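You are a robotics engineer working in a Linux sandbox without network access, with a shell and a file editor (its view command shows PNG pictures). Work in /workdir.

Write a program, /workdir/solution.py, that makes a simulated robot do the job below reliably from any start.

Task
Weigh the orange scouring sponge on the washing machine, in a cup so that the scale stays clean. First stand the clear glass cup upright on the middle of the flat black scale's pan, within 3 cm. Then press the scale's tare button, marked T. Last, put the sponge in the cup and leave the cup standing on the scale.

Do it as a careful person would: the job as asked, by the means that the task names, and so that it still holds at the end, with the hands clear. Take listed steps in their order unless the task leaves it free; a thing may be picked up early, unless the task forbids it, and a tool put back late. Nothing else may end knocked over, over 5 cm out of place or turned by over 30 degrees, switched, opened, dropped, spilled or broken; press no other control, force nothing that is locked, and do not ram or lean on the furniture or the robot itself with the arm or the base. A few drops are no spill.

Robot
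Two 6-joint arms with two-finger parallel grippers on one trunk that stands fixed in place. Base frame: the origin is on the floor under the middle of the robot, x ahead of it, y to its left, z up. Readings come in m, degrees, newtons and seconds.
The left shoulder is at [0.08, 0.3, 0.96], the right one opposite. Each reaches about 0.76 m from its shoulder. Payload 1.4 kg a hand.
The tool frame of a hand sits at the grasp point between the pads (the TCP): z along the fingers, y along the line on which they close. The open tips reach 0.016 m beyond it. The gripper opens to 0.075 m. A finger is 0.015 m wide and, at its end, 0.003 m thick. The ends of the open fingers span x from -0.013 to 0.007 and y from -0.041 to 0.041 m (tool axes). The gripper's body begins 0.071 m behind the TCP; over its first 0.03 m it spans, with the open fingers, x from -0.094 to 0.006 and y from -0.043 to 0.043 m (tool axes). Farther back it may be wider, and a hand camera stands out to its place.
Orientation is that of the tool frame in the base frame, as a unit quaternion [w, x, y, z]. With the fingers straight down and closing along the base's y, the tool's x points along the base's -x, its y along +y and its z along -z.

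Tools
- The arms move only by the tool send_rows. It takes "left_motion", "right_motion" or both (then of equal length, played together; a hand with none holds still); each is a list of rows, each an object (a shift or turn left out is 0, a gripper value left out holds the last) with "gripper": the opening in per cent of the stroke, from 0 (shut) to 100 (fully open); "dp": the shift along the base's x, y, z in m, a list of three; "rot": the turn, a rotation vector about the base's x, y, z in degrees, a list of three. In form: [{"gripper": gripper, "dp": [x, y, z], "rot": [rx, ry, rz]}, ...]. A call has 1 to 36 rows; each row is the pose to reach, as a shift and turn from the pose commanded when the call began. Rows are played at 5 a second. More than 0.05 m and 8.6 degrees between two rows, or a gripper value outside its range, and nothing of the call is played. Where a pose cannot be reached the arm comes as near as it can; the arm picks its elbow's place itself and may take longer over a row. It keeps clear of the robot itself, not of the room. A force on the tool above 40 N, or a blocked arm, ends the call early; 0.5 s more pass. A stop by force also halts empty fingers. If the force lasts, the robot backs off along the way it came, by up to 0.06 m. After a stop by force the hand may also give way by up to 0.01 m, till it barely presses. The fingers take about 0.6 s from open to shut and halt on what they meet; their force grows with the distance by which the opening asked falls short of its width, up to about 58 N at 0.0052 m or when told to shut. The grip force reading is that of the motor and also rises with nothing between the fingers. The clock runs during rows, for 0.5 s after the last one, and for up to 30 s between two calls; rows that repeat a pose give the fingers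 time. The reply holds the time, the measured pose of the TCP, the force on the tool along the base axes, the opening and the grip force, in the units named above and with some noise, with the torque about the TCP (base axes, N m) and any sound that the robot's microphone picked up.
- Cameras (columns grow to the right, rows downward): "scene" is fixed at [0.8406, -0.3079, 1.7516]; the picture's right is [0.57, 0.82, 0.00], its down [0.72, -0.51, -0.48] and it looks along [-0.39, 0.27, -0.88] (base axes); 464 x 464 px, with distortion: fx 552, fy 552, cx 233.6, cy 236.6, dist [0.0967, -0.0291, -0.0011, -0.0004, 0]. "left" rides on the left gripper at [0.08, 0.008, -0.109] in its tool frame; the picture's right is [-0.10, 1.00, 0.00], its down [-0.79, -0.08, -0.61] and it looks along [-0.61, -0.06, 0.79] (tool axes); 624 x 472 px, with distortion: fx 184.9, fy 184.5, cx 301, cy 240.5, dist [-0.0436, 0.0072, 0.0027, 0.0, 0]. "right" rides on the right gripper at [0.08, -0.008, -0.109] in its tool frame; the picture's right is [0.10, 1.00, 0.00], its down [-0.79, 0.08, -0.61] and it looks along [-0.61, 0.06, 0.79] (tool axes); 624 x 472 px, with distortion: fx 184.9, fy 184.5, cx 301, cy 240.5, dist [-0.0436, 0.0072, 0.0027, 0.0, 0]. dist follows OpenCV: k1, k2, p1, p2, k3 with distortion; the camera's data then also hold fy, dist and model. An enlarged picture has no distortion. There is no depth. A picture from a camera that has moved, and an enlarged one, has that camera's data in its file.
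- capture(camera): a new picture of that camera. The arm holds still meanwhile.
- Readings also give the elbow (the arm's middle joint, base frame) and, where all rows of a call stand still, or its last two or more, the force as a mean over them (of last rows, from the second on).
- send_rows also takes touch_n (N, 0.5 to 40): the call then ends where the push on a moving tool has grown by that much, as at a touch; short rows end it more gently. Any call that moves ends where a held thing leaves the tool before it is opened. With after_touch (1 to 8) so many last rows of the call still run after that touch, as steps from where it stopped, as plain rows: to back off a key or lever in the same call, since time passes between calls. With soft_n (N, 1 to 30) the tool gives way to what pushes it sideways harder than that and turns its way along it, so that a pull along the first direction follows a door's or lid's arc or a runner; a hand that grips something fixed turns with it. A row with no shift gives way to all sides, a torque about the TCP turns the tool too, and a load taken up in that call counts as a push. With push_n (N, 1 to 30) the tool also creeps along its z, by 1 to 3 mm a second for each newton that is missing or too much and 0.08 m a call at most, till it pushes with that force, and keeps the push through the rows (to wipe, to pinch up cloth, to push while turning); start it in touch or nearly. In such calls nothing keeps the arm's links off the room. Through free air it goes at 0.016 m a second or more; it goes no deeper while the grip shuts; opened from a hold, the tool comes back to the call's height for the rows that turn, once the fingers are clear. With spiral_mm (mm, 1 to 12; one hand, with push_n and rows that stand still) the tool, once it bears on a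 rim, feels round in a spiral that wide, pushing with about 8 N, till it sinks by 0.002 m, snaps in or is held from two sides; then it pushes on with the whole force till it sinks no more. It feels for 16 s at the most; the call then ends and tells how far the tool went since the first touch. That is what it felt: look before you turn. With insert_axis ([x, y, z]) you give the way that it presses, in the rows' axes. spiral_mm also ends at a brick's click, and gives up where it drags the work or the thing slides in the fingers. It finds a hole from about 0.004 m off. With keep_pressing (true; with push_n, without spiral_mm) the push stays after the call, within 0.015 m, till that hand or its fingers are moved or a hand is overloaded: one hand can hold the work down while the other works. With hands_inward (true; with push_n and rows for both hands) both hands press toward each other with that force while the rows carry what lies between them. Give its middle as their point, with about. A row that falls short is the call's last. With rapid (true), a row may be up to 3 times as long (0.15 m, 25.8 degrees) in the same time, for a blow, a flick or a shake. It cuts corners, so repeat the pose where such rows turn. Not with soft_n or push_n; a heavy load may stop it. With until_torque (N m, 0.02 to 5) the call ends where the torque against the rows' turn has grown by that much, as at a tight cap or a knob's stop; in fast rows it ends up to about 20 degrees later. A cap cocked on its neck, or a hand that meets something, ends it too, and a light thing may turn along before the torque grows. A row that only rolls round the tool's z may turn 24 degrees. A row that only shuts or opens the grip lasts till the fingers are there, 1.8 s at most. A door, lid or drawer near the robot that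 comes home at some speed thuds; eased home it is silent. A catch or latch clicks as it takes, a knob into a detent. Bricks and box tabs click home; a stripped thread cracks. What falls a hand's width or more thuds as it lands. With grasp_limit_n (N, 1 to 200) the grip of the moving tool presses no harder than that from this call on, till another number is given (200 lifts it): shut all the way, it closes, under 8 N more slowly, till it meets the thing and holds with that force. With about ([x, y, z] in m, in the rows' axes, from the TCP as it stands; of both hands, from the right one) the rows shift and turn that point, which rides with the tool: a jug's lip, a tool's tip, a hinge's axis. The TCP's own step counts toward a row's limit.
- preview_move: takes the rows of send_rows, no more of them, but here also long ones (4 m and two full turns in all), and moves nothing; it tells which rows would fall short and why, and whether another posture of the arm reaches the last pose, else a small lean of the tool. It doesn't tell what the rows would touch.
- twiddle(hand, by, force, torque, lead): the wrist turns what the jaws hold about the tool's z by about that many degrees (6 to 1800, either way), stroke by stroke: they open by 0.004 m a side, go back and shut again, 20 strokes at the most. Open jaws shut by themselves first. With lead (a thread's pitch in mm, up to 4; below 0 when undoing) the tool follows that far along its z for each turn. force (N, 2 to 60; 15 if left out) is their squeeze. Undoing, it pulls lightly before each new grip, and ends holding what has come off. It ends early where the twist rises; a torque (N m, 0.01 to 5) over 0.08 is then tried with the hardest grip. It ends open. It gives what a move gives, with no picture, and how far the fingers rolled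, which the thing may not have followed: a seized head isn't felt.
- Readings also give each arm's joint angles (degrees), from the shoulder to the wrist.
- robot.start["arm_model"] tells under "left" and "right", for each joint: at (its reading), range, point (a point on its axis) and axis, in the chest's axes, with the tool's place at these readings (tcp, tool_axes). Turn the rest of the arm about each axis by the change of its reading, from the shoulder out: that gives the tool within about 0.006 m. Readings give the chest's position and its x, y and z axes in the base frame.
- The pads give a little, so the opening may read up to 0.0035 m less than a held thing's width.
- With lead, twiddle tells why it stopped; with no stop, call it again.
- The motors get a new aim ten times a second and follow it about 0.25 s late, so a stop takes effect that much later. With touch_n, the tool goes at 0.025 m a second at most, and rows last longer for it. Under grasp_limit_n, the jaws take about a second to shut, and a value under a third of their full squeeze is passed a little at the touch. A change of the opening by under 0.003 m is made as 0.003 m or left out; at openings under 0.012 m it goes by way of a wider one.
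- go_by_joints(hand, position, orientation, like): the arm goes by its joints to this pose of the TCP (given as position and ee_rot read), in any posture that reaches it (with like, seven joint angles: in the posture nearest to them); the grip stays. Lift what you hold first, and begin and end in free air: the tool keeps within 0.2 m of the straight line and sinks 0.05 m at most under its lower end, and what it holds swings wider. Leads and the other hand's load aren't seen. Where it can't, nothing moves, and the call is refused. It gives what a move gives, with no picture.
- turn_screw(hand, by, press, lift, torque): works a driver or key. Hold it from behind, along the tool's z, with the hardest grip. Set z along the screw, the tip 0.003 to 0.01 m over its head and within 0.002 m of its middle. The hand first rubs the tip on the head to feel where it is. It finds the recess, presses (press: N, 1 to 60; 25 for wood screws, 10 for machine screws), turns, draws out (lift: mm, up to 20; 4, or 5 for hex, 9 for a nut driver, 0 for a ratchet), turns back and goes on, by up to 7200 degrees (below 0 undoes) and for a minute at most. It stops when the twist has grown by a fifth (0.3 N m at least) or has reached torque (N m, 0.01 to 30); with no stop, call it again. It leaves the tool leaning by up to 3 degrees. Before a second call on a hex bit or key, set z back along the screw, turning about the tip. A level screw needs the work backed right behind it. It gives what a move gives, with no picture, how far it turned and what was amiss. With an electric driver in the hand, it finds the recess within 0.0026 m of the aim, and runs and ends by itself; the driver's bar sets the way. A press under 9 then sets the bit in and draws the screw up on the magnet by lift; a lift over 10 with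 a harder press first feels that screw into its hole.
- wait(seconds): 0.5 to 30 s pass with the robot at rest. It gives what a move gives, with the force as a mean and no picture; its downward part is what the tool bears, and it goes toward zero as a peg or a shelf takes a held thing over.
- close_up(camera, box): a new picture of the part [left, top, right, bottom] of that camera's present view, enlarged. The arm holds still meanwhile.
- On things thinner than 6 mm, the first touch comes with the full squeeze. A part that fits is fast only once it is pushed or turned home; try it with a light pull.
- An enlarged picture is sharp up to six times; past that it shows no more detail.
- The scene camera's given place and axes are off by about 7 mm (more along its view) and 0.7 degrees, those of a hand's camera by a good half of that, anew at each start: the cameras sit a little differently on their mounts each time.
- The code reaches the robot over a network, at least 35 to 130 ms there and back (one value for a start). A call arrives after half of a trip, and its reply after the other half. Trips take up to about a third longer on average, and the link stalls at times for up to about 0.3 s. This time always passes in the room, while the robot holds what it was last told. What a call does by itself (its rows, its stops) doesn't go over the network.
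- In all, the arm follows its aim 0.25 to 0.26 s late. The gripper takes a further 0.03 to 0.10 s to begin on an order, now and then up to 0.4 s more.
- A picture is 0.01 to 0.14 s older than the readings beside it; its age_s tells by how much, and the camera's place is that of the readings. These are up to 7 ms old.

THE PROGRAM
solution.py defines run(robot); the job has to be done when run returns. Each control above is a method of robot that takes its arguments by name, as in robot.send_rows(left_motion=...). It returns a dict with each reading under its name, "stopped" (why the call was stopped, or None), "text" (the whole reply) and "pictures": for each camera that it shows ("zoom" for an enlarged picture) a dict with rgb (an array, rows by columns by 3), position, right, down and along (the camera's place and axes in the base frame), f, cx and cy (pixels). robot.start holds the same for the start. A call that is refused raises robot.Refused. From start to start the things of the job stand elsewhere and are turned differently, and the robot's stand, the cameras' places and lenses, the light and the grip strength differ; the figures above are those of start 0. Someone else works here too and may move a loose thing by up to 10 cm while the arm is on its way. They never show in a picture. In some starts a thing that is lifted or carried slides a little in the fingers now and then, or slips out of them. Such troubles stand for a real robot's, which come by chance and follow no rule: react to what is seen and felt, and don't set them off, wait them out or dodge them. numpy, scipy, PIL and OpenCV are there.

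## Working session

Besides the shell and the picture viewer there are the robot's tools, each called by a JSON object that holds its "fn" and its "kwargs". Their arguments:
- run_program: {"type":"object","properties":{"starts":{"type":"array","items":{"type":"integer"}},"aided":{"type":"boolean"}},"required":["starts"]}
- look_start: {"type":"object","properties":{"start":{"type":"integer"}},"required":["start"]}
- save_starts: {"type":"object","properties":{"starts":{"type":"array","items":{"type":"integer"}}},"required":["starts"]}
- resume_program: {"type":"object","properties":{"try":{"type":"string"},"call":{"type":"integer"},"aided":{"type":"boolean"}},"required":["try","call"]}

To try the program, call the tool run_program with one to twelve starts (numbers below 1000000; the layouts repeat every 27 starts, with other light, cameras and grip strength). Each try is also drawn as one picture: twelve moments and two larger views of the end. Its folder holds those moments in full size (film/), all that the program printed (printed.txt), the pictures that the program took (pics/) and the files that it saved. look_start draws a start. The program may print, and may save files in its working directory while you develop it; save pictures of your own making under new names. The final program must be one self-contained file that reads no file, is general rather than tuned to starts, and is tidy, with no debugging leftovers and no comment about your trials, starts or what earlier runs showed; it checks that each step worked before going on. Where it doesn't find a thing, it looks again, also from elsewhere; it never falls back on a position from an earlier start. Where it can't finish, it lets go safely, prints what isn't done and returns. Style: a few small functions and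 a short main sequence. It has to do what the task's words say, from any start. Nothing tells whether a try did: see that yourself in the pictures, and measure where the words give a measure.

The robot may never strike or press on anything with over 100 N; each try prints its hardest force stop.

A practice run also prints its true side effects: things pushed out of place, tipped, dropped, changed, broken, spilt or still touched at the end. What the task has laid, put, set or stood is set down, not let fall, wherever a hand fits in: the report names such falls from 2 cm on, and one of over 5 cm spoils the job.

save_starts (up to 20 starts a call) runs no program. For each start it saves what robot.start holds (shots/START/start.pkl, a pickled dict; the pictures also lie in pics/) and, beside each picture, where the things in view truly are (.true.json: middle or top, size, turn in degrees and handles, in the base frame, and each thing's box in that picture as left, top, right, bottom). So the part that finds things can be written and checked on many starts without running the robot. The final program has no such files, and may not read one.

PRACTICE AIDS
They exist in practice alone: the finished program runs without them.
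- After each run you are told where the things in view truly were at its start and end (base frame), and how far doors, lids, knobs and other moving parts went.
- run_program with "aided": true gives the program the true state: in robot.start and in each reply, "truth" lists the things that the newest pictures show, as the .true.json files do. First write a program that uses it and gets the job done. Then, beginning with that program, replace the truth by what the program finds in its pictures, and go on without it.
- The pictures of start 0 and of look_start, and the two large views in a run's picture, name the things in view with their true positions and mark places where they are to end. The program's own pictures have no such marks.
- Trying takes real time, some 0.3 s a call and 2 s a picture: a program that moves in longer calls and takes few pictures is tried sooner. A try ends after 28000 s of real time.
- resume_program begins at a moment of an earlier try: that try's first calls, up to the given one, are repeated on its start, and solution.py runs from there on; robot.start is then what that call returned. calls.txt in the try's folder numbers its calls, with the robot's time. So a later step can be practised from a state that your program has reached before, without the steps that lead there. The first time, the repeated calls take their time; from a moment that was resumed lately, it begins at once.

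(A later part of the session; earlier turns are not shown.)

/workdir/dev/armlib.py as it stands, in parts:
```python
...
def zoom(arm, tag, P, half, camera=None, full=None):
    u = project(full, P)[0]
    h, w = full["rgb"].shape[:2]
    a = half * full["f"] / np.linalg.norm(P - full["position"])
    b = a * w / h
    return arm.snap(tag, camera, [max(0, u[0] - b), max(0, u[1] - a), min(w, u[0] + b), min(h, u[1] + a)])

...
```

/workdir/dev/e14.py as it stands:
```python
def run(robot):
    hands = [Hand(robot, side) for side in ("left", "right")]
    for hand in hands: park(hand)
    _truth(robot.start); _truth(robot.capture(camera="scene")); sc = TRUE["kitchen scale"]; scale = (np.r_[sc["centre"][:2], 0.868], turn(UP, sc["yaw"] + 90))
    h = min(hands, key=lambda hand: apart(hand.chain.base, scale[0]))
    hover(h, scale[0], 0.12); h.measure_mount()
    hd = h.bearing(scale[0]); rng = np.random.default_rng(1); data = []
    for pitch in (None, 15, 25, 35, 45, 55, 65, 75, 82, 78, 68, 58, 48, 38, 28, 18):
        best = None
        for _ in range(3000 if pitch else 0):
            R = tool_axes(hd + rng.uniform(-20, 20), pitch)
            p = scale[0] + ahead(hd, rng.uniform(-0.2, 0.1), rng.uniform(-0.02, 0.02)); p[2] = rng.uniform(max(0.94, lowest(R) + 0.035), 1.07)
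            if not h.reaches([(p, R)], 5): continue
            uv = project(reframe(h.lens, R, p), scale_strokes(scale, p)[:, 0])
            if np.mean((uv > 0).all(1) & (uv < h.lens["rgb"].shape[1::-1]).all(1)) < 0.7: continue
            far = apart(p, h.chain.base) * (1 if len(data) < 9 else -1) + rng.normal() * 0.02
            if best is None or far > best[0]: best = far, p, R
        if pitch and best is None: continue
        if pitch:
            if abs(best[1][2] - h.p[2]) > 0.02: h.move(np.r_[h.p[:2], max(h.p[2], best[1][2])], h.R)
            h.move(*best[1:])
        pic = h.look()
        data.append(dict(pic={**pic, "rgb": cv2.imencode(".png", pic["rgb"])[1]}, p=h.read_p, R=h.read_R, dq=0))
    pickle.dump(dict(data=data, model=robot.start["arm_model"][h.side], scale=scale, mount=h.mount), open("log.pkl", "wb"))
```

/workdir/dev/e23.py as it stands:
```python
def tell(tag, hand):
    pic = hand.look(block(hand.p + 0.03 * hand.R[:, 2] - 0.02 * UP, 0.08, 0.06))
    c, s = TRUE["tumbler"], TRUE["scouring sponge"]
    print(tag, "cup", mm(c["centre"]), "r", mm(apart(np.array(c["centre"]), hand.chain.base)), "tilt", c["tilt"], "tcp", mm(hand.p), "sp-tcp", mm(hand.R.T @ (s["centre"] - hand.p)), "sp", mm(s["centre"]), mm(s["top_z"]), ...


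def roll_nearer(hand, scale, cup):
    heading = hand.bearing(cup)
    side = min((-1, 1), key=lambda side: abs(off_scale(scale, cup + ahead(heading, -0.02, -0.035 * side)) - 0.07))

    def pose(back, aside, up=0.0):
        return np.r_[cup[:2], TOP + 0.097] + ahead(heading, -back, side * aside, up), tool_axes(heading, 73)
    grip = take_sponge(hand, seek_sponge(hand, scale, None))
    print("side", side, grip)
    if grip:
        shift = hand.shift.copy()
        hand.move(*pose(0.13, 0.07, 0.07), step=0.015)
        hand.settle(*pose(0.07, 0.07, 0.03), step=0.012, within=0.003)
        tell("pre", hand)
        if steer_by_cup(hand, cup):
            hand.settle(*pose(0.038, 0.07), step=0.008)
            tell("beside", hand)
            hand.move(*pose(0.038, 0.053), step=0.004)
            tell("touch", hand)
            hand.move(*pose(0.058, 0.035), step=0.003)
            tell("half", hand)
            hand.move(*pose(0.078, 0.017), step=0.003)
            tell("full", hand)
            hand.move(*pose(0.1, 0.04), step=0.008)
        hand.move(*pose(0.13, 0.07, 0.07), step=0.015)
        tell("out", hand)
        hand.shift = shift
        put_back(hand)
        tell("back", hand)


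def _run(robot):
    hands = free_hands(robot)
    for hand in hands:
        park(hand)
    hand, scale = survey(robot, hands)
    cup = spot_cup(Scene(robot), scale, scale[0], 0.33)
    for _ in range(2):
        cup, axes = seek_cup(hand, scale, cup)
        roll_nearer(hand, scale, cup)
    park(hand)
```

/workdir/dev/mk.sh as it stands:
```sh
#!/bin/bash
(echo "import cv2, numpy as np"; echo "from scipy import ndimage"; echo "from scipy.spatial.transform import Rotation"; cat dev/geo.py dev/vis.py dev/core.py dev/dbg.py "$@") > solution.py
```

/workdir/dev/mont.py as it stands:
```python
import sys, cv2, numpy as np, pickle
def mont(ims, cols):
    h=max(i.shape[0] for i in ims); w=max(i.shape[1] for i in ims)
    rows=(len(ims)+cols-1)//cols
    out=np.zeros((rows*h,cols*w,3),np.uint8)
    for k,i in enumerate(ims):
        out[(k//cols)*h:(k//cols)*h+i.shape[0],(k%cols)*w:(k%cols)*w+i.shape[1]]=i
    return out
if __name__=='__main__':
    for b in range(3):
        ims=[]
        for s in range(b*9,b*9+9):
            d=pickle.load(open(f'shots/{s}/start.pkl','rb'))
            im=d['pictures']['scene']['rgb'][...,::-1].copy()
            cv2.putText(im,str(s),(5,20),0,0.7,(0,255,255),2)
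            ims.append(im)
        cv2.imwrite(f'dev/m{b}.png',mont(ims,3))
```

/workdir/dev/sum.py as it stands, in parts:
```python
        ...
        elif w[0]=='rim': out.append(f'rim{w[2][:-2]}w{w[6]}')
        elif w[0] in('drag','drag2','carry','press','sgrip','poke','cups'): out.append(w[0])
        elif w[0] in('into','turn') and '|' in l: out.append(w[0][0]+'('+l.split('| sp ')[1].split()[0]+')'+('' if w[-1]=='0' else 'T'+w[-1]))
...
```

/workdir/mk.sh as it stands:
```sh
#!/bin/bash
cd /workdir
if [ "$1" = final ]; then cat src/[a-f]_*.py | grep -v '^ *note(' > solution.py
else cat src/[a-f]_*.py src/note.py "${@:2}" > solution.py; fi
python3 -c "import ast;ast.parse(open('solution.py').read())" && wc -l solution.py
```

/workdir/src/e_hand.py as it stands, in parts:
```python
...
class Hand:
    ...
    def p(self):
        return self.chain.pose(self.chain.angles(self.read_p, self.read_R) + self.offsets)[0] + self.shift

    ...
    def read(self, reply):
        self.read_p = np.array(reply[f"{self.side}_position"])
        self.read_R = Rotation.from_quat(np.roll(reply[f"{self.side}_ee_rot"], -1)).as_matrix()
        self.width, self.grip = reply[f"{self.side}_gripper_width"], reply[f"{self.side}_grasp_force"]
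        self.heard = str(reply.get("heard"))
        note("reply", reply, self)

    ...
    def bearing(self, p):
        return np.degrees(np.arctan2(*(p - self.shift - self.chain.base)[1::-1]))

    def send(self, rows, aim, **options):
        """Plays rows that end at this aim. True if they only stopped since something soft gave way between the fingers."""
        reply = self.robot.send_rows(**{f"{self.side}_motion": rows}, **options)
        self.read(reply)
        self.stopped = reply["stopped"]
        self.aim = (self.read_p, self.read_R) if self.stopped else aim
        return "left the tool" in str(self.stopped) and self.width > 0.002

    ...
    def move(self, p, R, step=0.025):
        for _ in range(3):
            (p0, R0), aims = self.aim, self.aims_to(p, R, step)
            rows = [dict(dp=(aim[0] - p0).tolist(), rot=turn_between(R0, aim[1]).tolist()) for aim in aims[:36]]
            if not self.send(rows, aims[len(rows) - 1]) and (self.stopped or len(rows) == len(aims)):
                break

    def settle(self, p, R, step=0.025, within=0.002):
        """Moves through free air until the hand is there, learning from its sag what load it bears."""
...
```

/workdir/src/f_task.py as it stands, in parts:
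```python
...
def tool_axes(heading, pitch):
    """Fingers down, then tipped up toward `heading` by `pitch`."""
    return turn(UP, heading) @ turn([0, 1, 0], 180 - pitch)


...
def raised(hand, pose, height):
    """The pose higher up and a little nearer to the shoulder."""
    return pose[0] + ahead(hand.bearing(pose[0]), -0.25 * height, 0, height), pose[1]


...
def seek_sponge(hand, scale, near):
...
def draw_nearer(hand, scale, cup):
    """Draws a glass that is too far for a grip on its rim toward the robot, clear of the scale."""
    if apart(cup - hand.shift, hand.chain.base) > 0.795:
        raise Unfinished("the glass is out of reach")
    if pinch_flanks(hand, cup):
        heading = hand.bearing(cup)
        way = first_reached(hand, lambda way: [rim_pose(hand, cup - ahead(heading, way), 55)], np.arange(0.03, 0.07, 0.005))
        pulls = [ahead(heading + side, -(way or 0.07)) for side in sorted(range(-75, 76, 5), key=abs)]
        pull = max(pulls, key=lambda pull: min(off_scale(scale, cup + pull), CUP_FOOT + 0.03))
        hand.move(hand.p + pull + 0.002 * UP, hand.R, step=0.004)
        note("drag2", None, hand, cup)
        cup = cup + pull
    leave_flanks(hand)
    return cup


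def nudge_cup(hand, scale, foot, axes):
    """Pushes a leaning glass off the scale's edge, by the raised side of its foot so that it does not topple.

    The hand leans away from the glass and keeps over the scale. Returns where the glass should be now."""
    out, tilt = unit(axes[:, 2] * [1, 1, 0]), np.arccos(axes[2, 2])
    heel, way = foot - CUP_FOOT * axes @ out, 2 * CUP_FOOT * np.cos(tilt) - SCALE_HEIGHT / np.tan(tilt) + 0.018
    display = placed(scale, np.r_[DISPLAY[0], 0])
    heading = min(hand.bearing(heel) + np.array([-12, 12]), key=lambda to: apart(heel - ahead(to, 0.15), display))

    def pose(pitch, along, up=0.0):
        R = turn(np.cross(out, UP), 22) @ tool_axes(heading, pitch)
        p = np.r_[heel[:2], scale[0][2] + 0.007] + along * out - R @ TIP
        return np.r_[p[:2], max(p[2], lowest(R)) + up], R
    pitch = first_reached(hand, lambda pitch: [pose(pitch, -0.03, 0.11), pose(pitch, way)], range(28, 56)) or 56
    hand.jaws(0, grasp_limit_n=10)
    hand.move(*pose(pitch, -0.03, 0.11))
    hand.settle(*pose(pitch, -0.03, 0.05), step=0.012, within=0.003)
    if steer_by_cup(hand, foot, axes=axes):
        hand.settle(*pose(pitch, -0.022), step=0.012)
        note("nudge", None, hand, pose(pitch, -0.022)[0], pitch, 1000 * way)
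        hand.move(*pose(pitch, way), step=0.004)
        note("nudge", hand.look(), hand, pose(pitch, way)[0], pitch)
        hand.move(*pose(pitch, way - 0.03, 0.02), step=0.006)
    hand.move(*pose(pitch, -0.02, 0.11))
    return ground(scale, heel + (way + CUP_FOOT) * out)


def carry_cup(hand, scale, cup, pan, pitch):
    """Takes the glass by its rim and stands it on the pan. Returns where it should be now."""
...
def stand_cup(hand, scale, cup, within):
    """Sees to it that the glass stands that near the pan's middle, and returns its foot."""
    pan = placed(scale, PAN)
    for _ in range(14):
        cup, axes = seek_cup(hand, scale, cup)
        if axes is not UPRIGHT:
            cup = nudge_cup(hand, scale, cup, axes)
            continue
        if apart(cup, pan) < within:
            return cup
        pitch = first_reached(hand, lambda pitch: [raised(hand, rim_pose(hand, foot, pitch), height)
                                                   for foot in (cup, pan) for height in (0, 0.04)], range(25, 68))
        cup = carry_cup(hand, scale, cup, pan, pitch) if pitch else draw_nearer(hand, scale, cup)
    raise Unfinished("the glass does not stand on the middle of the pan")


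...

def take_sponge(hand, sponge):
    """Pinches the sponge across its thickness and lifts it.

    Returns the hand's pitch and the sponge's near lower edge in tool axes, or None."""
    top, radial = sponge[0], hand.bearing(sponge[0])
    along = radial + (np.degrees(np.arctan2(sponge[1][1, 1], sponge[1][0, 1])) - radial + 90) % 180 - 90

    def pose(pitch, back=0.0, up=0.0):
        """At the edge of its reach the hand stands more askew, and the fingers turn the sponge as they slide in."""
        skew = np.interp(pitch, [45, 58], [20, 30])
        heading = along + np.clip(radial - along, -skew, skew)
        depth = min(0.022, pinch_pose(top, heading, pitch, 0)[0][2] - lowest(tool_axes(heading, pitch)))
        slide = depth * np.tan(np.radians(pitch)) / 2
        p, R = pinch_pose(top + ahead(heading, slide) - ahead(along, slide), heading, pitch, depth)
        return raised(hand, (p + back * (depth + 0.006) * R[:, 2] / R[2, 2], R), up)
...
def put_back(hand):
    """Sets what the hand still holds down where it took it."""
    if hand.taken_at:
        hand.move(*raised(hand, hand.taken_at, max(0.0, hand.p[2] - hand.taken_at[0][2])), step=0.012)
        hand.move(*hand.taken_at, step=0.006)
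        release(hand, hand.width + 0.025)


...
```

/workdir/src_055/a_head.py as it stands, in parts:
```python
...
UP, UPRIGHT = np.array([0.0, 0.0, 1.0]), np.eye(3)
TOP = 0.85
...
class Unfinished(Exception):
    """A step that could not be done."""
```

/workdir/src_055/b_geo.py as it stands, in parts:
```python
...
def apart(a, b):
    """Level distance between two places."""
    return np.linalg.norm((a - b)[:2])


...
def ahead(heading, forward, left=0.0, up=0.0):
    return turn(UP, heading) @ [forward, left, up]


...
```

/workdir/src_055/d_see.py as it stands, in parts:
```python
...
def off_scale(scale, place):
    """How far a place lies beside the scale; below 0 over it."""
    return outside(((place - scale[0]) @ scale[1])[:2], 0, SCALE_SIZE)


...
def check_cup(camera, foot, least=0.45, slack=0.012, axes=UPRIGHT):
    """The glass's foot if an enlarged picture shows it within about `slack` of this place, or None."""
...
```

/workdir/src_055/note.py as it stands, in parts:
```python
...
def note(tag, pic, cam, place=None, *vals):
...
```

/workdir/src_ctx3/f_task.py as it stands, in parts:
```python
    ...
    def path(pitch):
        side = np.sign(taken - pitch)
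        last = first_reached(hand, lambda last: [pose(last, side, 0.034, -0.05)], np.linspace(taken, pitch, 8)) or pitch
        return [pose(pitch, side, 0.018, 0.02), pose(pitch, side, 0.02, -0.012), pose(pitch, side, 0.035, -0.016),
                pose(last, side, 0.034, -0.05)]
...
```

```bash
cd /workdir && cat dev/show.py | head -20; ls runs/059_start37/pics | grep png | tr '\n' ' '; cat runs/059_start37/notes.txt | cut -c1-170 | head -40
```

```text
import sys,pickle,cv2,numpy as np
sys.path.insert(0,'/workdir/dev')
from mont import mont
# usage: show.py tags|indices(comma) cols size RUN...
tags=sys.argv[1].split(','); S=int(sys.argv[3]); ims=[]
for run in sys.argv[4:]:
  for i,l in enumerate(pickle.load(open(f'runs/{run}/log.pkl','rb'))):
    if tags!=['all'] and l['tag'] not in tags and str(i) not in tags: continue
    rgb=l['pic']['rgb']; rgb=cv2.imdecode(rgb,1) if rgb.ndim<3 else rgb
    im=(255*(rgb[...,::-1]/255.)**0.75).astype(np.uint8)
    h,w=im.shape[:2]; k=S/max(h,w); im=cv2.resize(im,None,fx=k,fy=k,interpolation=cv2.INTER_AREA if k<1 else cv2.INTER_CUBIC)
    im=cv2.resize(im,(S,int(S*0.76))) if h!=w else np.pad(cv2.resize(im,(int(S*0.76),)*2),((0,0),(0,S-int(S*0.76)),(0,0)))
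    cv2.putText(im,f"{run[9:]} {i} {l['tag']}",(4,16),0,0.5,(0,255,255),1); ims.append(im)
cv2.imwrite('dev/m.png',mont(ims,int(sys.argv[2])))
000_left.png 000_right.png 000_scene.png 002_scene.png 003_scene.png 006_zoom.png 007_right.png 008_scene.png 009_zoom.png 010_zoom.png 012_right.png 013_zoom.png 016_scene.png 017_zoom.png 020_zoom.png 026_zoom.png 034_zoom.png 037_zoom.png 041_zoom.png 042_zoom.png 043_zoom.png 049_zoom.png 052_zoom.png 054_zoom.png 057_zoom.png 060_zoom.png 067_zoom.png 070_right.png 071_zoom.png 074_scene.png 075_zoom.png 078_zoom.png 083_zoom.png 086_zoom.png 090_zoom.png 094_zoom.png 095_zoom.png 096_zoom.png 100_zoom.png 102_zoom.png 104_zoom.png 107_zoom.png 110_zoom.png 117_zoom.png scale S 0.67 0.85 at 502,116,868
mount H 0.98 -2.39 0.73 8.31
locate H 0.83 162.0 13.03 -4.05 -7.31 -0.44 3.64 -1.14
cups S 0.53 0.5 0.42
cup S 0.57 152.0 at 578,275,842 err -6,2,-8 tilt 0
locate H 0.89 141.0 -0.73 0.17 1.13 0.06 -0.08 0.07
cup H 0.61 152.0 at 574,268,854 err -10,-5,4 tilt 0
sponge S 1.47 0.99 at 526,-30,912 err -8,-3,-4
sponge H 1.74 1.0 at 528,-30,910 err -6,-3,-6
sponge H 1.97 0.95 at 519,-26,914 err -15,1,-2
sentry H 42.0 off 0,-1,-1 w 57 g 0.1 F [-7. -1. -2.] L -15
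sdown H 42.0 -73.11 off 2,-2,-3 w 57 g 0.0 F [12.  2.  2.] L -15 | sp-tcp 12,-9,17 bk 535,-28,880 -78.0
sgrip H off 0,-1,-5 w 19 g 9.2 F [4. 1. 0.] L -15
slift H | sp-tcp 11,-13,17 bk 534,-28,880 -78.0
cup H 0.43 152.0 at 577,273,854 err -7,0,4 tilt 0
cup H 0.47 152.0 at 576,270,854 err -8,-3,4 tilt 0
locate H 0.89 133.0 0.6 -0.78 0.37 0.01 0.01 -0.13
cup H 0.63 152.0 at 567,275,853 err -11,-6,3 tilt 0
sponge S 1.55 1.0 at 528,-29,911 err -7,-2,-5
sponge H 1.81 0.98 at 527,-28,910 err -8,-1,-6
sponge H 2.06 0.94 at 524,-26,912 err -11,1,-4
sentry H 35.0 off 0,-1,-1 w 55 g 0.0 F [-5. -2. -2.] L 0
sdown H 35.0 -60.38 off 3,-1,1 w 55 g 0.2 F [6. 2. 1.] L 0 | sp-tcp 9,-7,23 bk 536,-27,880 -77.0
sgrip H off 3,0,0 w 19 g 8.3 F [7. 3. 2.] L 0
slift H | sp-tcp 9,-15,26 bk 536,-27,880 -77.0
cup H 0.44 152.0 at 565,270,856 err -13,-11,6 tilt 0
cup H 0.51 152.0 at 566,273,855 err -12,-8,5 tilt 0
```

```bash
cd /workdir && python3 - <<'E'
import sys,cv2,numpy as np
sys.path.insert(0,'dev')
from mont import mont
ims=[]
for n in ('034','041','049','052','054','057'):
    im=cv2.imread(f'runs/059_start37/pics/{n}_zoom.png'); im=(255*(im/255.)**.75).astype(np.uint8); im=cv2.resize(im,(440,333)); cv2.putText(im,n,(4,16),0,.5,(0,255,255),1); ims.append(im)
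cv2.imwrite('dev/m.png',mont(ims,3))
E
```

```text
(no output)
```

View /workdir/dev/m.png

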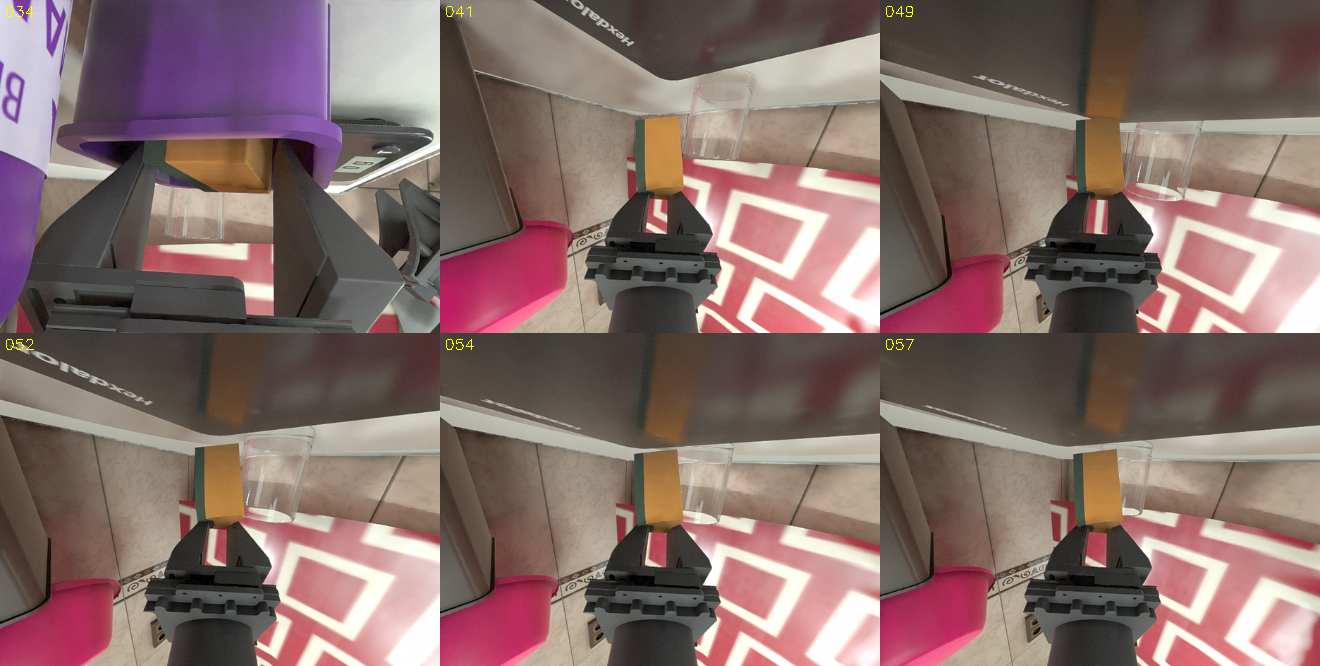

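```bash
cd /workdir && python3 - <<'E'
import glob
f=glob.glob('/workdir/src/f_*.py')[0]
s=open(f).read()
s=s.replace('''def take_sponge(hand, sponge):
    """Pinches the sponge across its thickness and lifts it.
''','''def take_sponge(hand, sponge, short=0.0):
    """Pinches the sponge across its thickness, that far short of its middle, and lifts it.
''')
s=s.replace("top + ahead(heading, slide) - ahead(along, slide), heading","top + ahead(heading, slide) - ahead(along, slide + short), heading")
open(f,'w').write(s)
s=open('dev/e23.py').read()
a=s.index('def roll_nearer'); b=s.index('def _run')
s=s[:a]+'''def roll_nearer(hand, scale, cup):
    def pose(back, aside, up=0.0):
        heading = hand.bearing(cup)
        return np.r_[cup[:2], TOP + 0.097] + ahead(heading, -back, side * aside, up), tool_axes(heading, 74)
    side = min((-1, 1), key=lambda side: abs(off_scale(scale, cup + ahead(hand.bearing(cup), -0.02, -0.035 * side)) - 0.07))
    grip = take_sponge(hand, seek_sponge(hand, scale, None), 0.02)
    print("side", side, grip)
    if grip:
        shift = hand.shift.copy()
        hand.move(*pose(0.13, 0.07, 0.07), step=0.015)
        for _ in range(3):
            hand.settle(*pose(0.075, 0.075, 0.03), step=0.012, within=0.003)
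            tell("pre", hand)
            seen = check_cup(hand, cup, 0.35, 0.024)
            print("seen", seen)
            if seen is None:
                break
            cup = seen
            hand.settle(*pose(0.036, 0.07), step=0.008)
            tell("beside", hand)
            hand.move(*pose(0.036, 0.043), step=0.004)
            tell("touch", hand)
            hand.move(*pose(0.056, 0.03), step=0.003)
            tell("half", hand)
            hand.move(*pose(0.076, 0.017), step=0.003)
            tell("full", hand)
            hand.move(*pose(0.085, 0.04), step=0.008)
            cup = cup + ahead(hand.bearing(cup), -0.01, -0.028 * side)
        hand.move(*pose(0.13, 0.07, 0.07), step=0.015)
        tell("out", hand)
        put_back(hand)
        tell("back", hand)


'''+s[b:].replace('range(2)','range(1)')
open('dev/e23.py','w').write(s)
E
bash mk.sh dbg dev/e23.py
```

```text
1119 solution.py
```

{"fn": "run_program", "kwargs": {"starts": [10,37], "aided": true}}

```text
start 10: the program ran to its end; ended at 136 s after 85 calls; force stops 0; side effects: soap basket was pushed out of place; picture: runs/060_start10/film.png
truly, at the start (base frame, m): tumbler middle [0.584, 0.273, 0.896], turned 127.0 degrees; kitchen scale pan top [0.528, 0.12, 0.868], turned -90.0 degrees; kitchen scale tare button middle [0.424, 0.065, 0.869], slid to -0.0 (shut 0.0, open 0.002); scouring sponge middle [0.534, -0.027, 0.884]; tumbler top [0.584, 0.273, 0.862], turned 127.0 degrees; detergent drawer middle [0.407, 0.303, 0.767], slid to -0.0 (shut 0.0, open 0.13); washing machine start button middle [0.353, -0.145, 0.776], slid to -0.0 (shut 0.0, open 0.004); washing machine programme dial middle [0.349, 0.105, 0.768], turned to 0.0 degrees (shut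 0.0, open 300.0); hand soap bottle middle [0.58, -0.128, 0.922], turned -90.0 degrees; kitchen scale middle [0.51, 0.12, 0.859], turned -90.0 degrees; hand soap pump middle [0.58, -0.146, 1.025], slid to -0.0 (shut 0.0, open 0.013); soap basket middle [0.535, -0.028, 0.88], turned -78.0 degrees; washing powder box middle [0.667, -0.122, 0.956], turned -90.0 degrees
truly, at the end (base frame, m): tumbler middle [0.493, 0.313, 0.896], turned 80.0 degrees; kitchen scale pan top [0.528, 0.12, 0.868], turned -90.0 degrees; kitchen scale tare button middle [0.424, 0.065, 0.869], slid to -0.0 (shut 0.0, open 0.002); scouring sponge middle [0.495, -0.088, 0.884]; tumbler top [0.493, 0.313, 0.862], turned 80.0 degrees; detergent drawer middle [0.407, 0.303, 0.767], slid to -0.0 (shut 0.0, open 0.13); washing machine programme dial middle [0.349, 0.105, 0.768], turned to 0.0 degrees (shut 0.0, open 300.0); kitchen scale middle [0.51, 0.12, 0.859], turned -90.0 degrees; washing machine start button middle [0.353, -0.145, 0.776], slid to -0.0 (shut 0.0, open 0.004); hand soap pump middle [0.58, -0.145, 1.025], slid to -0.0 (shut 0.0, open 0.013); soap basket middle [0.507, -0.079, 0.88], turned -85.0 degrees; hand soap bottle middle [0.581, -0.127, 0.923], turned -92.0 degrees; washing powder box middle [0.667, -0.122, 0.956], turned -90.0 degrees
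truly, parts that move: kitchen scale tare button slides from 0 (shut) to 2 (open) mm: -0 at the start, -0 to -0 on the way, -0 at the end; detergent drawer slides from 0 (shut) to 130 (open) mm: -0 at the start, -0 to -0 on the way, -0 at the end; washing machine start button slides from 0 (shut) to 4 (open) mm: -0 at the start, -0 to -0 on the way, -0 at the end; washing machine programme dial turns from 0 (shut) to 300 (open) degrees: 0 at the start, 0 to 0 on the way, 0 at the end; hand soap pump slides from 0 (shut) to 13 (open) mm: -0 at the start, -0 to 1 on the way, -0 at the end
side -1 (42, array([0.0531091 , 0.        , 0.02778502]))
pre cup 584,273,896 r 776 tilt 0 tcp 577,180,975 sp-tcp 10,-14,30 sp 605,189,957 999 w 18 shift -29,11,0
seen [0.57193346 0.28433973 0.85428385]
beside cup 584,273,896 r 776 tilt 0 tcp 590,204,948 sp-tcp 13,-20,36 sp 626,212,925 967 w 18 shift -29,11,0
touch cup 581,276,896 r 777 tilt 0 tcp 575,221,952 sp-tcp 14,-25,36 sp 614,226,930 973 w 18 shift -29,11,0
half cup 564,286,896 r 773 tilt 0 tcp 557,219,944 sp-tcp 11,-18,30 sp 588,225,925 968 w 18 shift -29,11,0
full cup 557,289,896 r 771 tilt 0 tcp 536,213,942 sp-tcp 11,-19,30 sp 567,218,923 967 w 18 shift -29,11,0
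pre cup 557,289,896 r 771 tilt 0 tcp 552,190,974 sp-tcp 11,-14,29 sp 579,200,956 999 w 18 shift -29,11,0
seen [0.54472469 0.29634025 0.85477941]
beside cup 557,289,896 r 771 tilt 0 tcp 573,222,943 sp-tcp 15,-21,34 sp 607,230,919 961 w 18 shift -29,11,0
touch cup 555,290,896 r 770 tilt 0 tcp 556,237,948 sp-tcp 15,-22,33 sp 591,243,925 968 w 18 shift -29,11,0
half cup 537,296,896 r 763 tilt 0 tcp 534,231,949 sp-tcp 11,-18,29 sp 564,238,930 973 w 18 shift -29,11,0
full cup 526,300,896 r 760 tilt 0 tcp 512,226,948 sp-tcp 11,-19,29 sp 543,232,930 974 w 18 shift -29,11,0
pre cup 526,300,896 r 760 tilt 0 tcp 529,202,975 sp-tcp 11,-13,29 sp 555,213,957 1000 w 18 shift -29,11,0
seen [0.51458464 0.31114385 0.85438301]
beside cup 526,300,896 r 760 tilt 0 tcp 546,238,948 sp-tcp 12,-14,29 sp 573,248,928 971 w 18 shift -29,11,0
touch cup 520,304,896 r 759 tilt 0 tcp 529,252,946 sp-tcp 12,-18,29 sp 558,259,927 969 w 18 shift -29,11,0
half cup 504,309,896 r 754 tilt 0 tcp 506,245,943 sp-tcp 11,-18,29 sp 536,253,924 967 w 18 shift -29,11,0
full cup 493,313,896 r 751 tilt 0 tcp 484,238,943 sp-tcp 11,-19,29 sp 514,245,924 967 w 18 shift -29,11,0
out cup 493,313,896 r 751 tilt 0 tcp 464,175,1017 sp-tcp 10,-12,28 sp 488,187,1000 1042 w 18 shift -29,11,0
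back cup 493,313,896 r 751 tilt 0 tcp 513,-38,951 sp-tcp 20,-18,31 sp 532,-34,914 947 w 43 shift -29,11,0

start 37: the program ran to its end; ended at 137 s after 84 calls; force stops 0; side effects: none; picture: runs/060_start37/film.png
truly, at the start (base frame, m): tumbler middle [0.584, 0.273, 0.896], turned 127.0 degrees; kitchen scale pan top [0.528, 0.12, 0.868], turned -90.0 degrees; kitchen scale tare button middle [0.424, 0.065, 0.869], slid to -0.0 (shut 0.0, open 0.002); scouring sponge middle [0.534, -0.027, 0.884]; tumbler top [0.584, 0.273, 0.862], turned 127.0 degrees; detergent drawer middle [0.407, 0.303, 0.767], slid to -0.0 (shut 0.0, open 0.13); washing machine start button middle [0.353, -0.145, 0.776], slid to -0.0 (shut 0.0, open 0.004); washing machine programme dial middle [0.349, 0.105, 0.768], turned to 0.0 degrees (shut 0.0, open 300.0); hand soap bottle middle [0.58, -0.128, 0.922], turned -90.0 degrees; kitchen scale middle [0.51, 0.12, 0.859], turned -90.0 degrees; hand soap pump middle [0.58, -0.146, 1.025], slid to -0.0 (shut 0.0, open 0.013); soap basket middle [0.535, -0.028, 0.88], turned -78.0 degrees; washing powder box middle [0.667, -0.122, 0.956], turned -90.0 degrees
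truly, at the end (base frame, m): tumbler middle [0.51, 0.314, 0.896], turned 89.0 degrees; kitchen scale pan top [0.528, 0.12, 0.868], turned -90.0 degrees; kitchen scale tare button middle [0.424, 0.065, 0.869], slid to -0.0 (shut 0.0, open 0.002); scouring sponge middle [0.538, -0.029, 0.884]; tumbler top [0.51, 0.314, 0.862], turned 89.0 degrees; detergent drawer middle [0.407, 0.303, 0.767], slid to -0.0 (shut 0.0, open 0.13); washing machine programme dial middle [0.349, 0.105, 0.768], turned to 0.0 degrees (shut 0.0, open 300.0); kitchen scale middle [0.51, 0.12, 0.859], turned -90.0 degrees; washing machine start button middle [0.353, -0.145, 0.776], slid to -0.0 (shut 0.0, open 0.004); hand soap pump middle [0.58, -0.146, 1.025], slid to -0.0 (shut 0.0, open 0.013); hand soap bottle middle [0.58, -0.128, 0.923], turned -90.0 degrees; soap basket middle [0.535, -0.028, 0.88], turned -78.0 degrees; washing powder box middle [0.667, -0.122, 0.956], turned -90.0 degrees
truly, parts that move: kitchen scale tare button slides from 0 (shut) to 2 (open) mm: -0 at the start, -0 to -0 on the way, -0 at the end; detergent drawer slides from 0 (shut) to 130 (open) mm: -0 at the start, -0 to -0 on the way, -0 at the end; washing machine start button slides from 0 (shut) to 4 (open) mm: -0 at the start, -0 to -0 on the way, -0 at the end; washing machine programme dial turns from 0 (shut) to 300 (open) degrees: 0 at the start, 0 to 0 on the way, 0 at the end; hand soap pump slides from 0 (shut) to 13 (open) mm: -0 at the start, -0 to -0 on the way, -0 at the end
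side -1 (41, array([0.0516856 , 0.        , 0.03250713]))
pre cup 584,273,896 r 776 tilt 0 tcp 579,163,976 sp-tcp 7,-3,36 sp 604,185,960 1003 w 18 shift -25,-1,2
seen [0.57478487 0.27065725 0.85438646]
beside cup 584,273,896 r 776 tilt 0 tcp 596,190,954 sp-tcp 12,-5,44 sp 627,215,931 975 w 18 shift -25,-1,2
touch cup 581,276,896 r 777 tilt 0 tcp 579,207,941 sp-tcp 10,-13,43 sp 615,225,919 962 w 18 shift -25,-1,2
half cup 563,287,896 r 773 tilt 0 tcp 560,206,936 sp-tcp 8,-6,36 sp 587,225,918 962 w 18 shift -25,-1,2
full cup 556,291,896 r 772 tilt 0 tcp 537,199,939 sp-tcp 8,-6,37 sp 565,218,921 965 w 18 shift -25,-1,2
pre cup 556,291,896 r 772 tilt 0 tcp 554,177,977 sp-tcp 7,-1,36 sp 577,201,960 1004 w 18 shift -25,-1,2
seen [0.54613233 0.27715451 0.85763555]
beside cup 556,291,896 r 772 tilt 0 tcp 574,204,948 sp-tcp 9,-6,38 sp 601,225,929 973 w 18 shift -25,-1,2
touch cup 553,295,896 r 773 tilt 0 tcp 557,219,943 sp-tcp 8,-6,36 sp 583,239,925 969 w 18 shift -25,-1,2
half cup 545,299,896 r 771 tilt 0 tcp 534,212,941 sp-tcp 7,-7,36 sp 561,231,924 968 w 18 shift -25,-1,2
full cup 538,303,896 r 769 tilt 0 tcp 510,206,940 sp-tcp 7,-7,36 sp 537,225,923 967 w 18 shift -25,-1,2
pre cup 538,303,896 r 769 tilt 0 tcp 528,183,975 sp-tcp 6,-2,36 sp 551,207,959 1003 w 18 shift -25,-1,2
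seen [0.53069448 0.29660835 0.8543472 ]
beside cup 538,303,896 r 769 tilt 0 tcp 562,225,942 sp-tcp 12,-9,40 sp 591,246,919 963 w 18 shift -25,-1,2
touch cup 534,306,896 r 769 tilt 0 tcp 544,239,943 sp-tcp 10,-8,38 sp 572,259,923 967 w 18 shift -25,-1,2
half cup 521,310,896 r 765 tilt 0 tcp 522,230,943 sp-tcp 8,-6,36 sp 548,251,926 970 w 18 shift -25,-1,2
full cup 510,314,896 r 761 tilt 0 tcp 498,224,944 sp-tcp 7,-7,36 sp 525,244,927 971 w 18 shift -25,-1,2
out cup 510,314,896 r 761 tilt 0 tcp 478,160,1018 sp-tcp 6,-1,36 sp 499,185,1003 1047 w 18 shift -25,-1,2
back cup 510,314,896 r 761 tilt 0 tcp 517,-50,954 sp-tcp 28,-17,69 sp 538,-29,884 914 w 43 shift -25,-1,2
```

```bash
cd /workdir; for s in 10 37; do grep -E "^s(entry|down|grip|lift)|^sponge|!" runs/060_start$s/notes.txt | cut -c1-150; tail -7 runs/060_start$s/trace.txt | cut -c1-130; done; python3 - <<'E'
import sys,cv2,numpy as np,glob
sys.path.insert(0,'dev')
from mont import mont
ims=[]
for s in (10,37):
  fs=sorted(glob.glob(f'runs/060_start{s}/pics/*zoom.png'))
  for f in (fs[-1],):
    im=cv2.imread(f); im=(255*(im/255.)**.75).astype(np.uint8); im=cv2.resize(im,(440,333)); ims.append(im)
  f=sorted(glob.glob(f'runs/060_start{s}/film/*.png'))[2]
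  im=cv2.imread(f); h,w=im.shape[:2]; ims.append(cv2.resize(im[int(h*.35):,int(w*.15):],(440,333)))
cv2.imwrite('dev/m.png',mont(ims,2))
E
```

```text
sponge S 1.35 0.97 at 524,-19,913 err -10,8,-3
sponge H 1.71 0.99 at 524,-15,909 err -10,12,-7
sponge H 1.99 0.94 at 517,-12,914 err -17,15,-2
sentry H 42.0 off 1,5,4 w 57 g 0.0 F [ 1.  2. -0.] L -50
sdown H 42.0 -73.28 off 2,2,0 w 57 g 0.0 F [12.  5.  2.] L -50 | sp-tcp 14,-6,21 bk 535,-28,880 -78.0
   ! 45.5 stopped in row 2 (right hand): the held thing left the tool; the comma None w 18
sgrip H off 1,2,0 w 18 g 7.6 F [ 0. -0.  0.] L -50
slift H | sp-tcp 15,-16,23 bk 535,-28,880 -78.0
18 t113.9 p 491,220,946 p-aim 10,-22,-5 load 31 dq [-2.4 -2.   4.2 -1.4  2.2 -0.8] q [47. 51. 55.  3.  5.  1.] J [47.0, 51.0, 0.0,
18 t116.3 p 464,176,1017 p-aim -30,-45,66 load 31 dq [ -1.6 -16.4  12.4   4.6   3.4  -0.8] q [45. 35. 67.  8.  8.  0.] J [45.2, 34
18 t121.4 p 500,-45,1010 p-aim 27,-221,0 load 31 dq [-25.   18.  -55.6  88.7  28.  -52.2] q [ 20.  53.  11.  96.  37. -52.] J [20.
18 t126.2 p 524,-33,909 p-aim 26,12,-107 load 31 dq [  0.3  -0.8  27.  -25.9  -0.2   0.6] q [ 20.  54.  33.  74.  37. -52.] J [20.
18 t127.7 p 524,-32,909 p-aim -1,-1,-1 load 31 dq [-0.  -0.2  0.4  0.   0.   0. ] q [ 20.  54.  33.  74.  37. -52.] J [20.3, 53.9,
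18 t129.8 p 513,-36,951 p-aim -12,-5,41 load 0 dq [-0.  -2.4 -5.1  8.1 -0.  -0.1] q [ 20.  52.  27.  82.  37. -52.] J [20.3, 51.6,
18 t135.5 p 259,-300,1010 p-aim -255,-255,57 load 0 dq [-22.8 -64.9  68.4   4.7 -35.8  52. ] q [ -3. -13.  95.  87.   1.  -0.] J [
sponge S 1.47 0.99 at 526,-30,912 err -8,-3,-4
sponge H 1.74 1.0 at 527,-30,910 err -7,-3,-6
sponge H 2.01 0.94 at 519,-25,914 err -15,2,-2
sentry H 41.0 off -3,2,-3 w 57 g 0.1 F [-12.  -2.  -3.] L -13
sdown H 41.0 -73.02 off 1,1,0 w 57 g 0.0 F [2. 2. 0.] L -13 | sp-tcp 2,-5,30 bk 535,-28,880 -78.0
   ! 43.7 stopped in row 3 (right hand): the held thing left the tool; the comma None w 18
sgrip H off 0,0,2 w 18 g 8.3 F [-1. -0. -1.] L -13
slift H | sp-tcp 3,-11,32 bk 535,-28,880 -78.0
18 t114.7 p 506,206,947 p-aim 9,-22,-5 load 40 dq [-2.3 -2.2  4.6 -1.6  2.2 -0.7] q [46. 53. 53.  3.  5.  1.] J [46.2, 52.6, 0.0, 
18 t117.2 p 478,161,1019 p-aim -31,-46,67 load 40 dq [ -1.8 -17.   13.5   4.1   3.8  -1.2] q [44. 36. 66.  7.  9. -1.] J [44.3, 35
18 t122.3 p 501,-59,1017 p-aim 16,-220,4 load 40 dq [-24.1  18.8 -59.4  92.3  27.2 -52. ] q [ 20.  55.   6. 100.  36. -52.] J [20.
18 t127.4 p 526,-45,909 p-aim 26,13,-110 load 40 dq [  0.4  -1.   28.  -26.9  -0.    0.4] q [ 21.  54.  34.  73.  37. -52.] J [20.
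18 t128.8 p 527,-44,908 p-aim 0,1,-2 load 40 dq [ 0.  -0.1  0.6 -0.6  0.1 -0.1] q [ 21.  53.  34.  72.  37. -52.] J [20.6, 53.4, 0
18 t130.8 p 516,-49,955 p-aim -11,-4,45 load 0 dq [-0.  -3.1 -4.4  7.3  0.1 -0.1] q [ 21.  50.  29.  80.  37. -52.] J [20.5, 50.4,
18 t136.6 p 256,-299,1009 p-aim -259,-244,57 load 0 dq [-20.  -65.2  68.    6.  -35.6  54.5] q [  1. -14.  96.  87.   1.   2.] J [
```

View /workdir/dev/m.png

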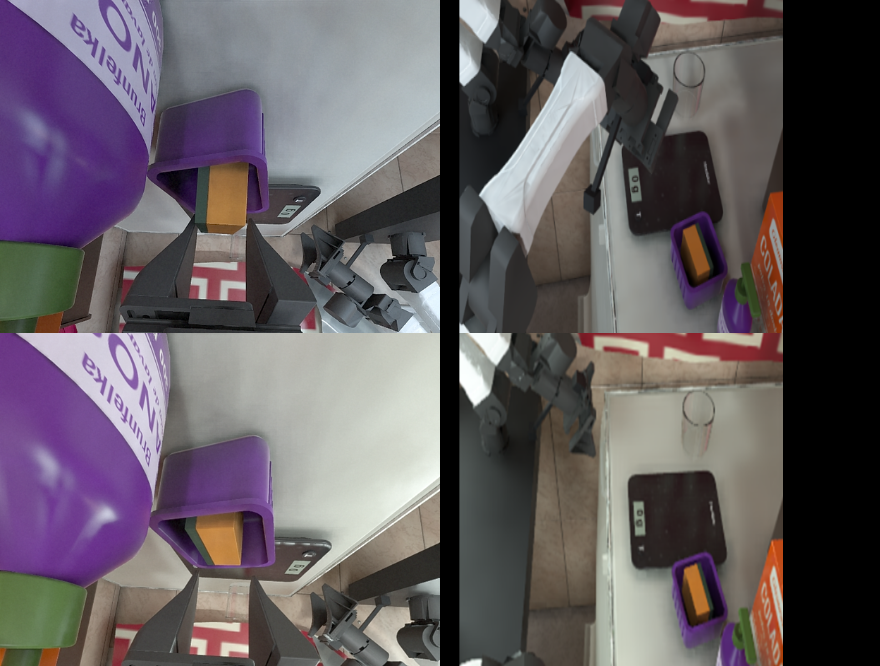

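```bash
cd /workdir && python3 - <<'E'
import glob
f=glob.glob('/workdir/src/f_*.py')[0]
s=open(f).read()
new='''def stroke_nearer(hand, scale, cup):
    """Strokes a glass that the fingers cannot hold toward the robot with the side of the sponge, then puts that back."""
    def pose(back, aside, up=0.0):
        heading = hand.bearing(cup)
        return np.r_[cup[:2], TOP + 0.099] + ahead(heading, -back, side * aside, up), tool_axes(heading, 74)

    def stroked(side):
        return cup + ahead(hand.bearing(cup), -0.008, -0.03 * side)
    side = max((-1, 1), key=lambda side: off_scale(scale, stroked(side)))
    if take_sponge(hand, seek_sponge(hand, scale, None), short=0.02):
        hand.move(*pose(0.13, 0.07, 0.07), step=0.015)
        for _ in range(4):
            hand.settle(*pose(0.075, 0.075, 0.03), step=0.012, within=0.003)
            seen = check_cup(hand, cup, 0.35, 0.024)
            if seen is None or hand.grip < 3 or hand.stretch(seen) < 0.765:
                break
            cup = seen
            hand.settle(*pose(0.034, 0.07), step=0.008)
            hand.move(*pose(0.034, 0.045), step=0.004)
            hand.move(*pose(0.074, 0.02), step=0.003)
            hand.move(*pose(0.08, 0.04, 0.02), step=0.008)
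            note("stroke", None, hand, cup, 1000 * hand.stretch(cup))
            cup = stroked(side)
        hand.move(*pose(0.13, 0.07, 0.07), step=0.015)
        put_back(hand)
    return cup


def nudge_cup('''
s=s.replace('def nudge_cup(',new,1)
a='''    if apart(cup - hand.shift, hand.chain.base) > 0.795:
        raise Unfinished("the glass is out of reach")
'''
assert a in s
s=s.replace(a,'')
a='''    for _ in range(14):
        cup, axes = seek_cup'''
assert a in s
s=s.replace(a,'''    for attempt in range(14):
        cup, axes = seek_cup''')
a='''        cup = carry_cup(hand, scale, cup, pan, pitch) if pitch else draw_nearer(hand, scale, cup)
'''
assert a in s
s=s.replace(a,'''        if pitch:
            cup = carry_cup(hand, scale, cup, pan, pitch)
        elif hand.stretch(cup) > 0.81:
            raise Unfinished("the glass is out of reach")
        elif hand.stretch(cup) > (0.775 if attempt % 5 == 3 else 0.795):
            cup = stroke_nearer(hand, scale, cup)
        else:
            cup = draw_nearer(hand, scale, cup)
''')
a='''        hand.move(*raised(hand, hand.taken_at, max(0.0, hand.p[2] - hand.taken_at[0][2])), step=0.012)
        hand.move(*hand.taken_at, step=0.006)
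'''
assert a in s
s=s.replace(a,'''        p, R = hand.taken_at
        height = max(0.0, hand.p[2] - p[2])
        hand.move(*raised(hand, (p, R), height), step=0.012)
        hand.move(p + min(height, 0.065) * UP, R, step=0.008)
        hand.move(p, R, step=0.006)
''')
open(f,'w').write(s)
f=glob.glob('/workdir/src/e_*.py')[0]
s=open(f).read()
a='    def send(self'
s=s.replace(a,'''    def stretch(self, p):
        return apart(p - self.shift, self.chain.base)

'''+a,1)
open(f,'w').write(s)
E
sed -i "s/'drag','drag2','carry'/'stroke','drag','drag2','carry'/" dev/sum.py; bash mk.sh dbg
```

```text
1107 solution.py
```

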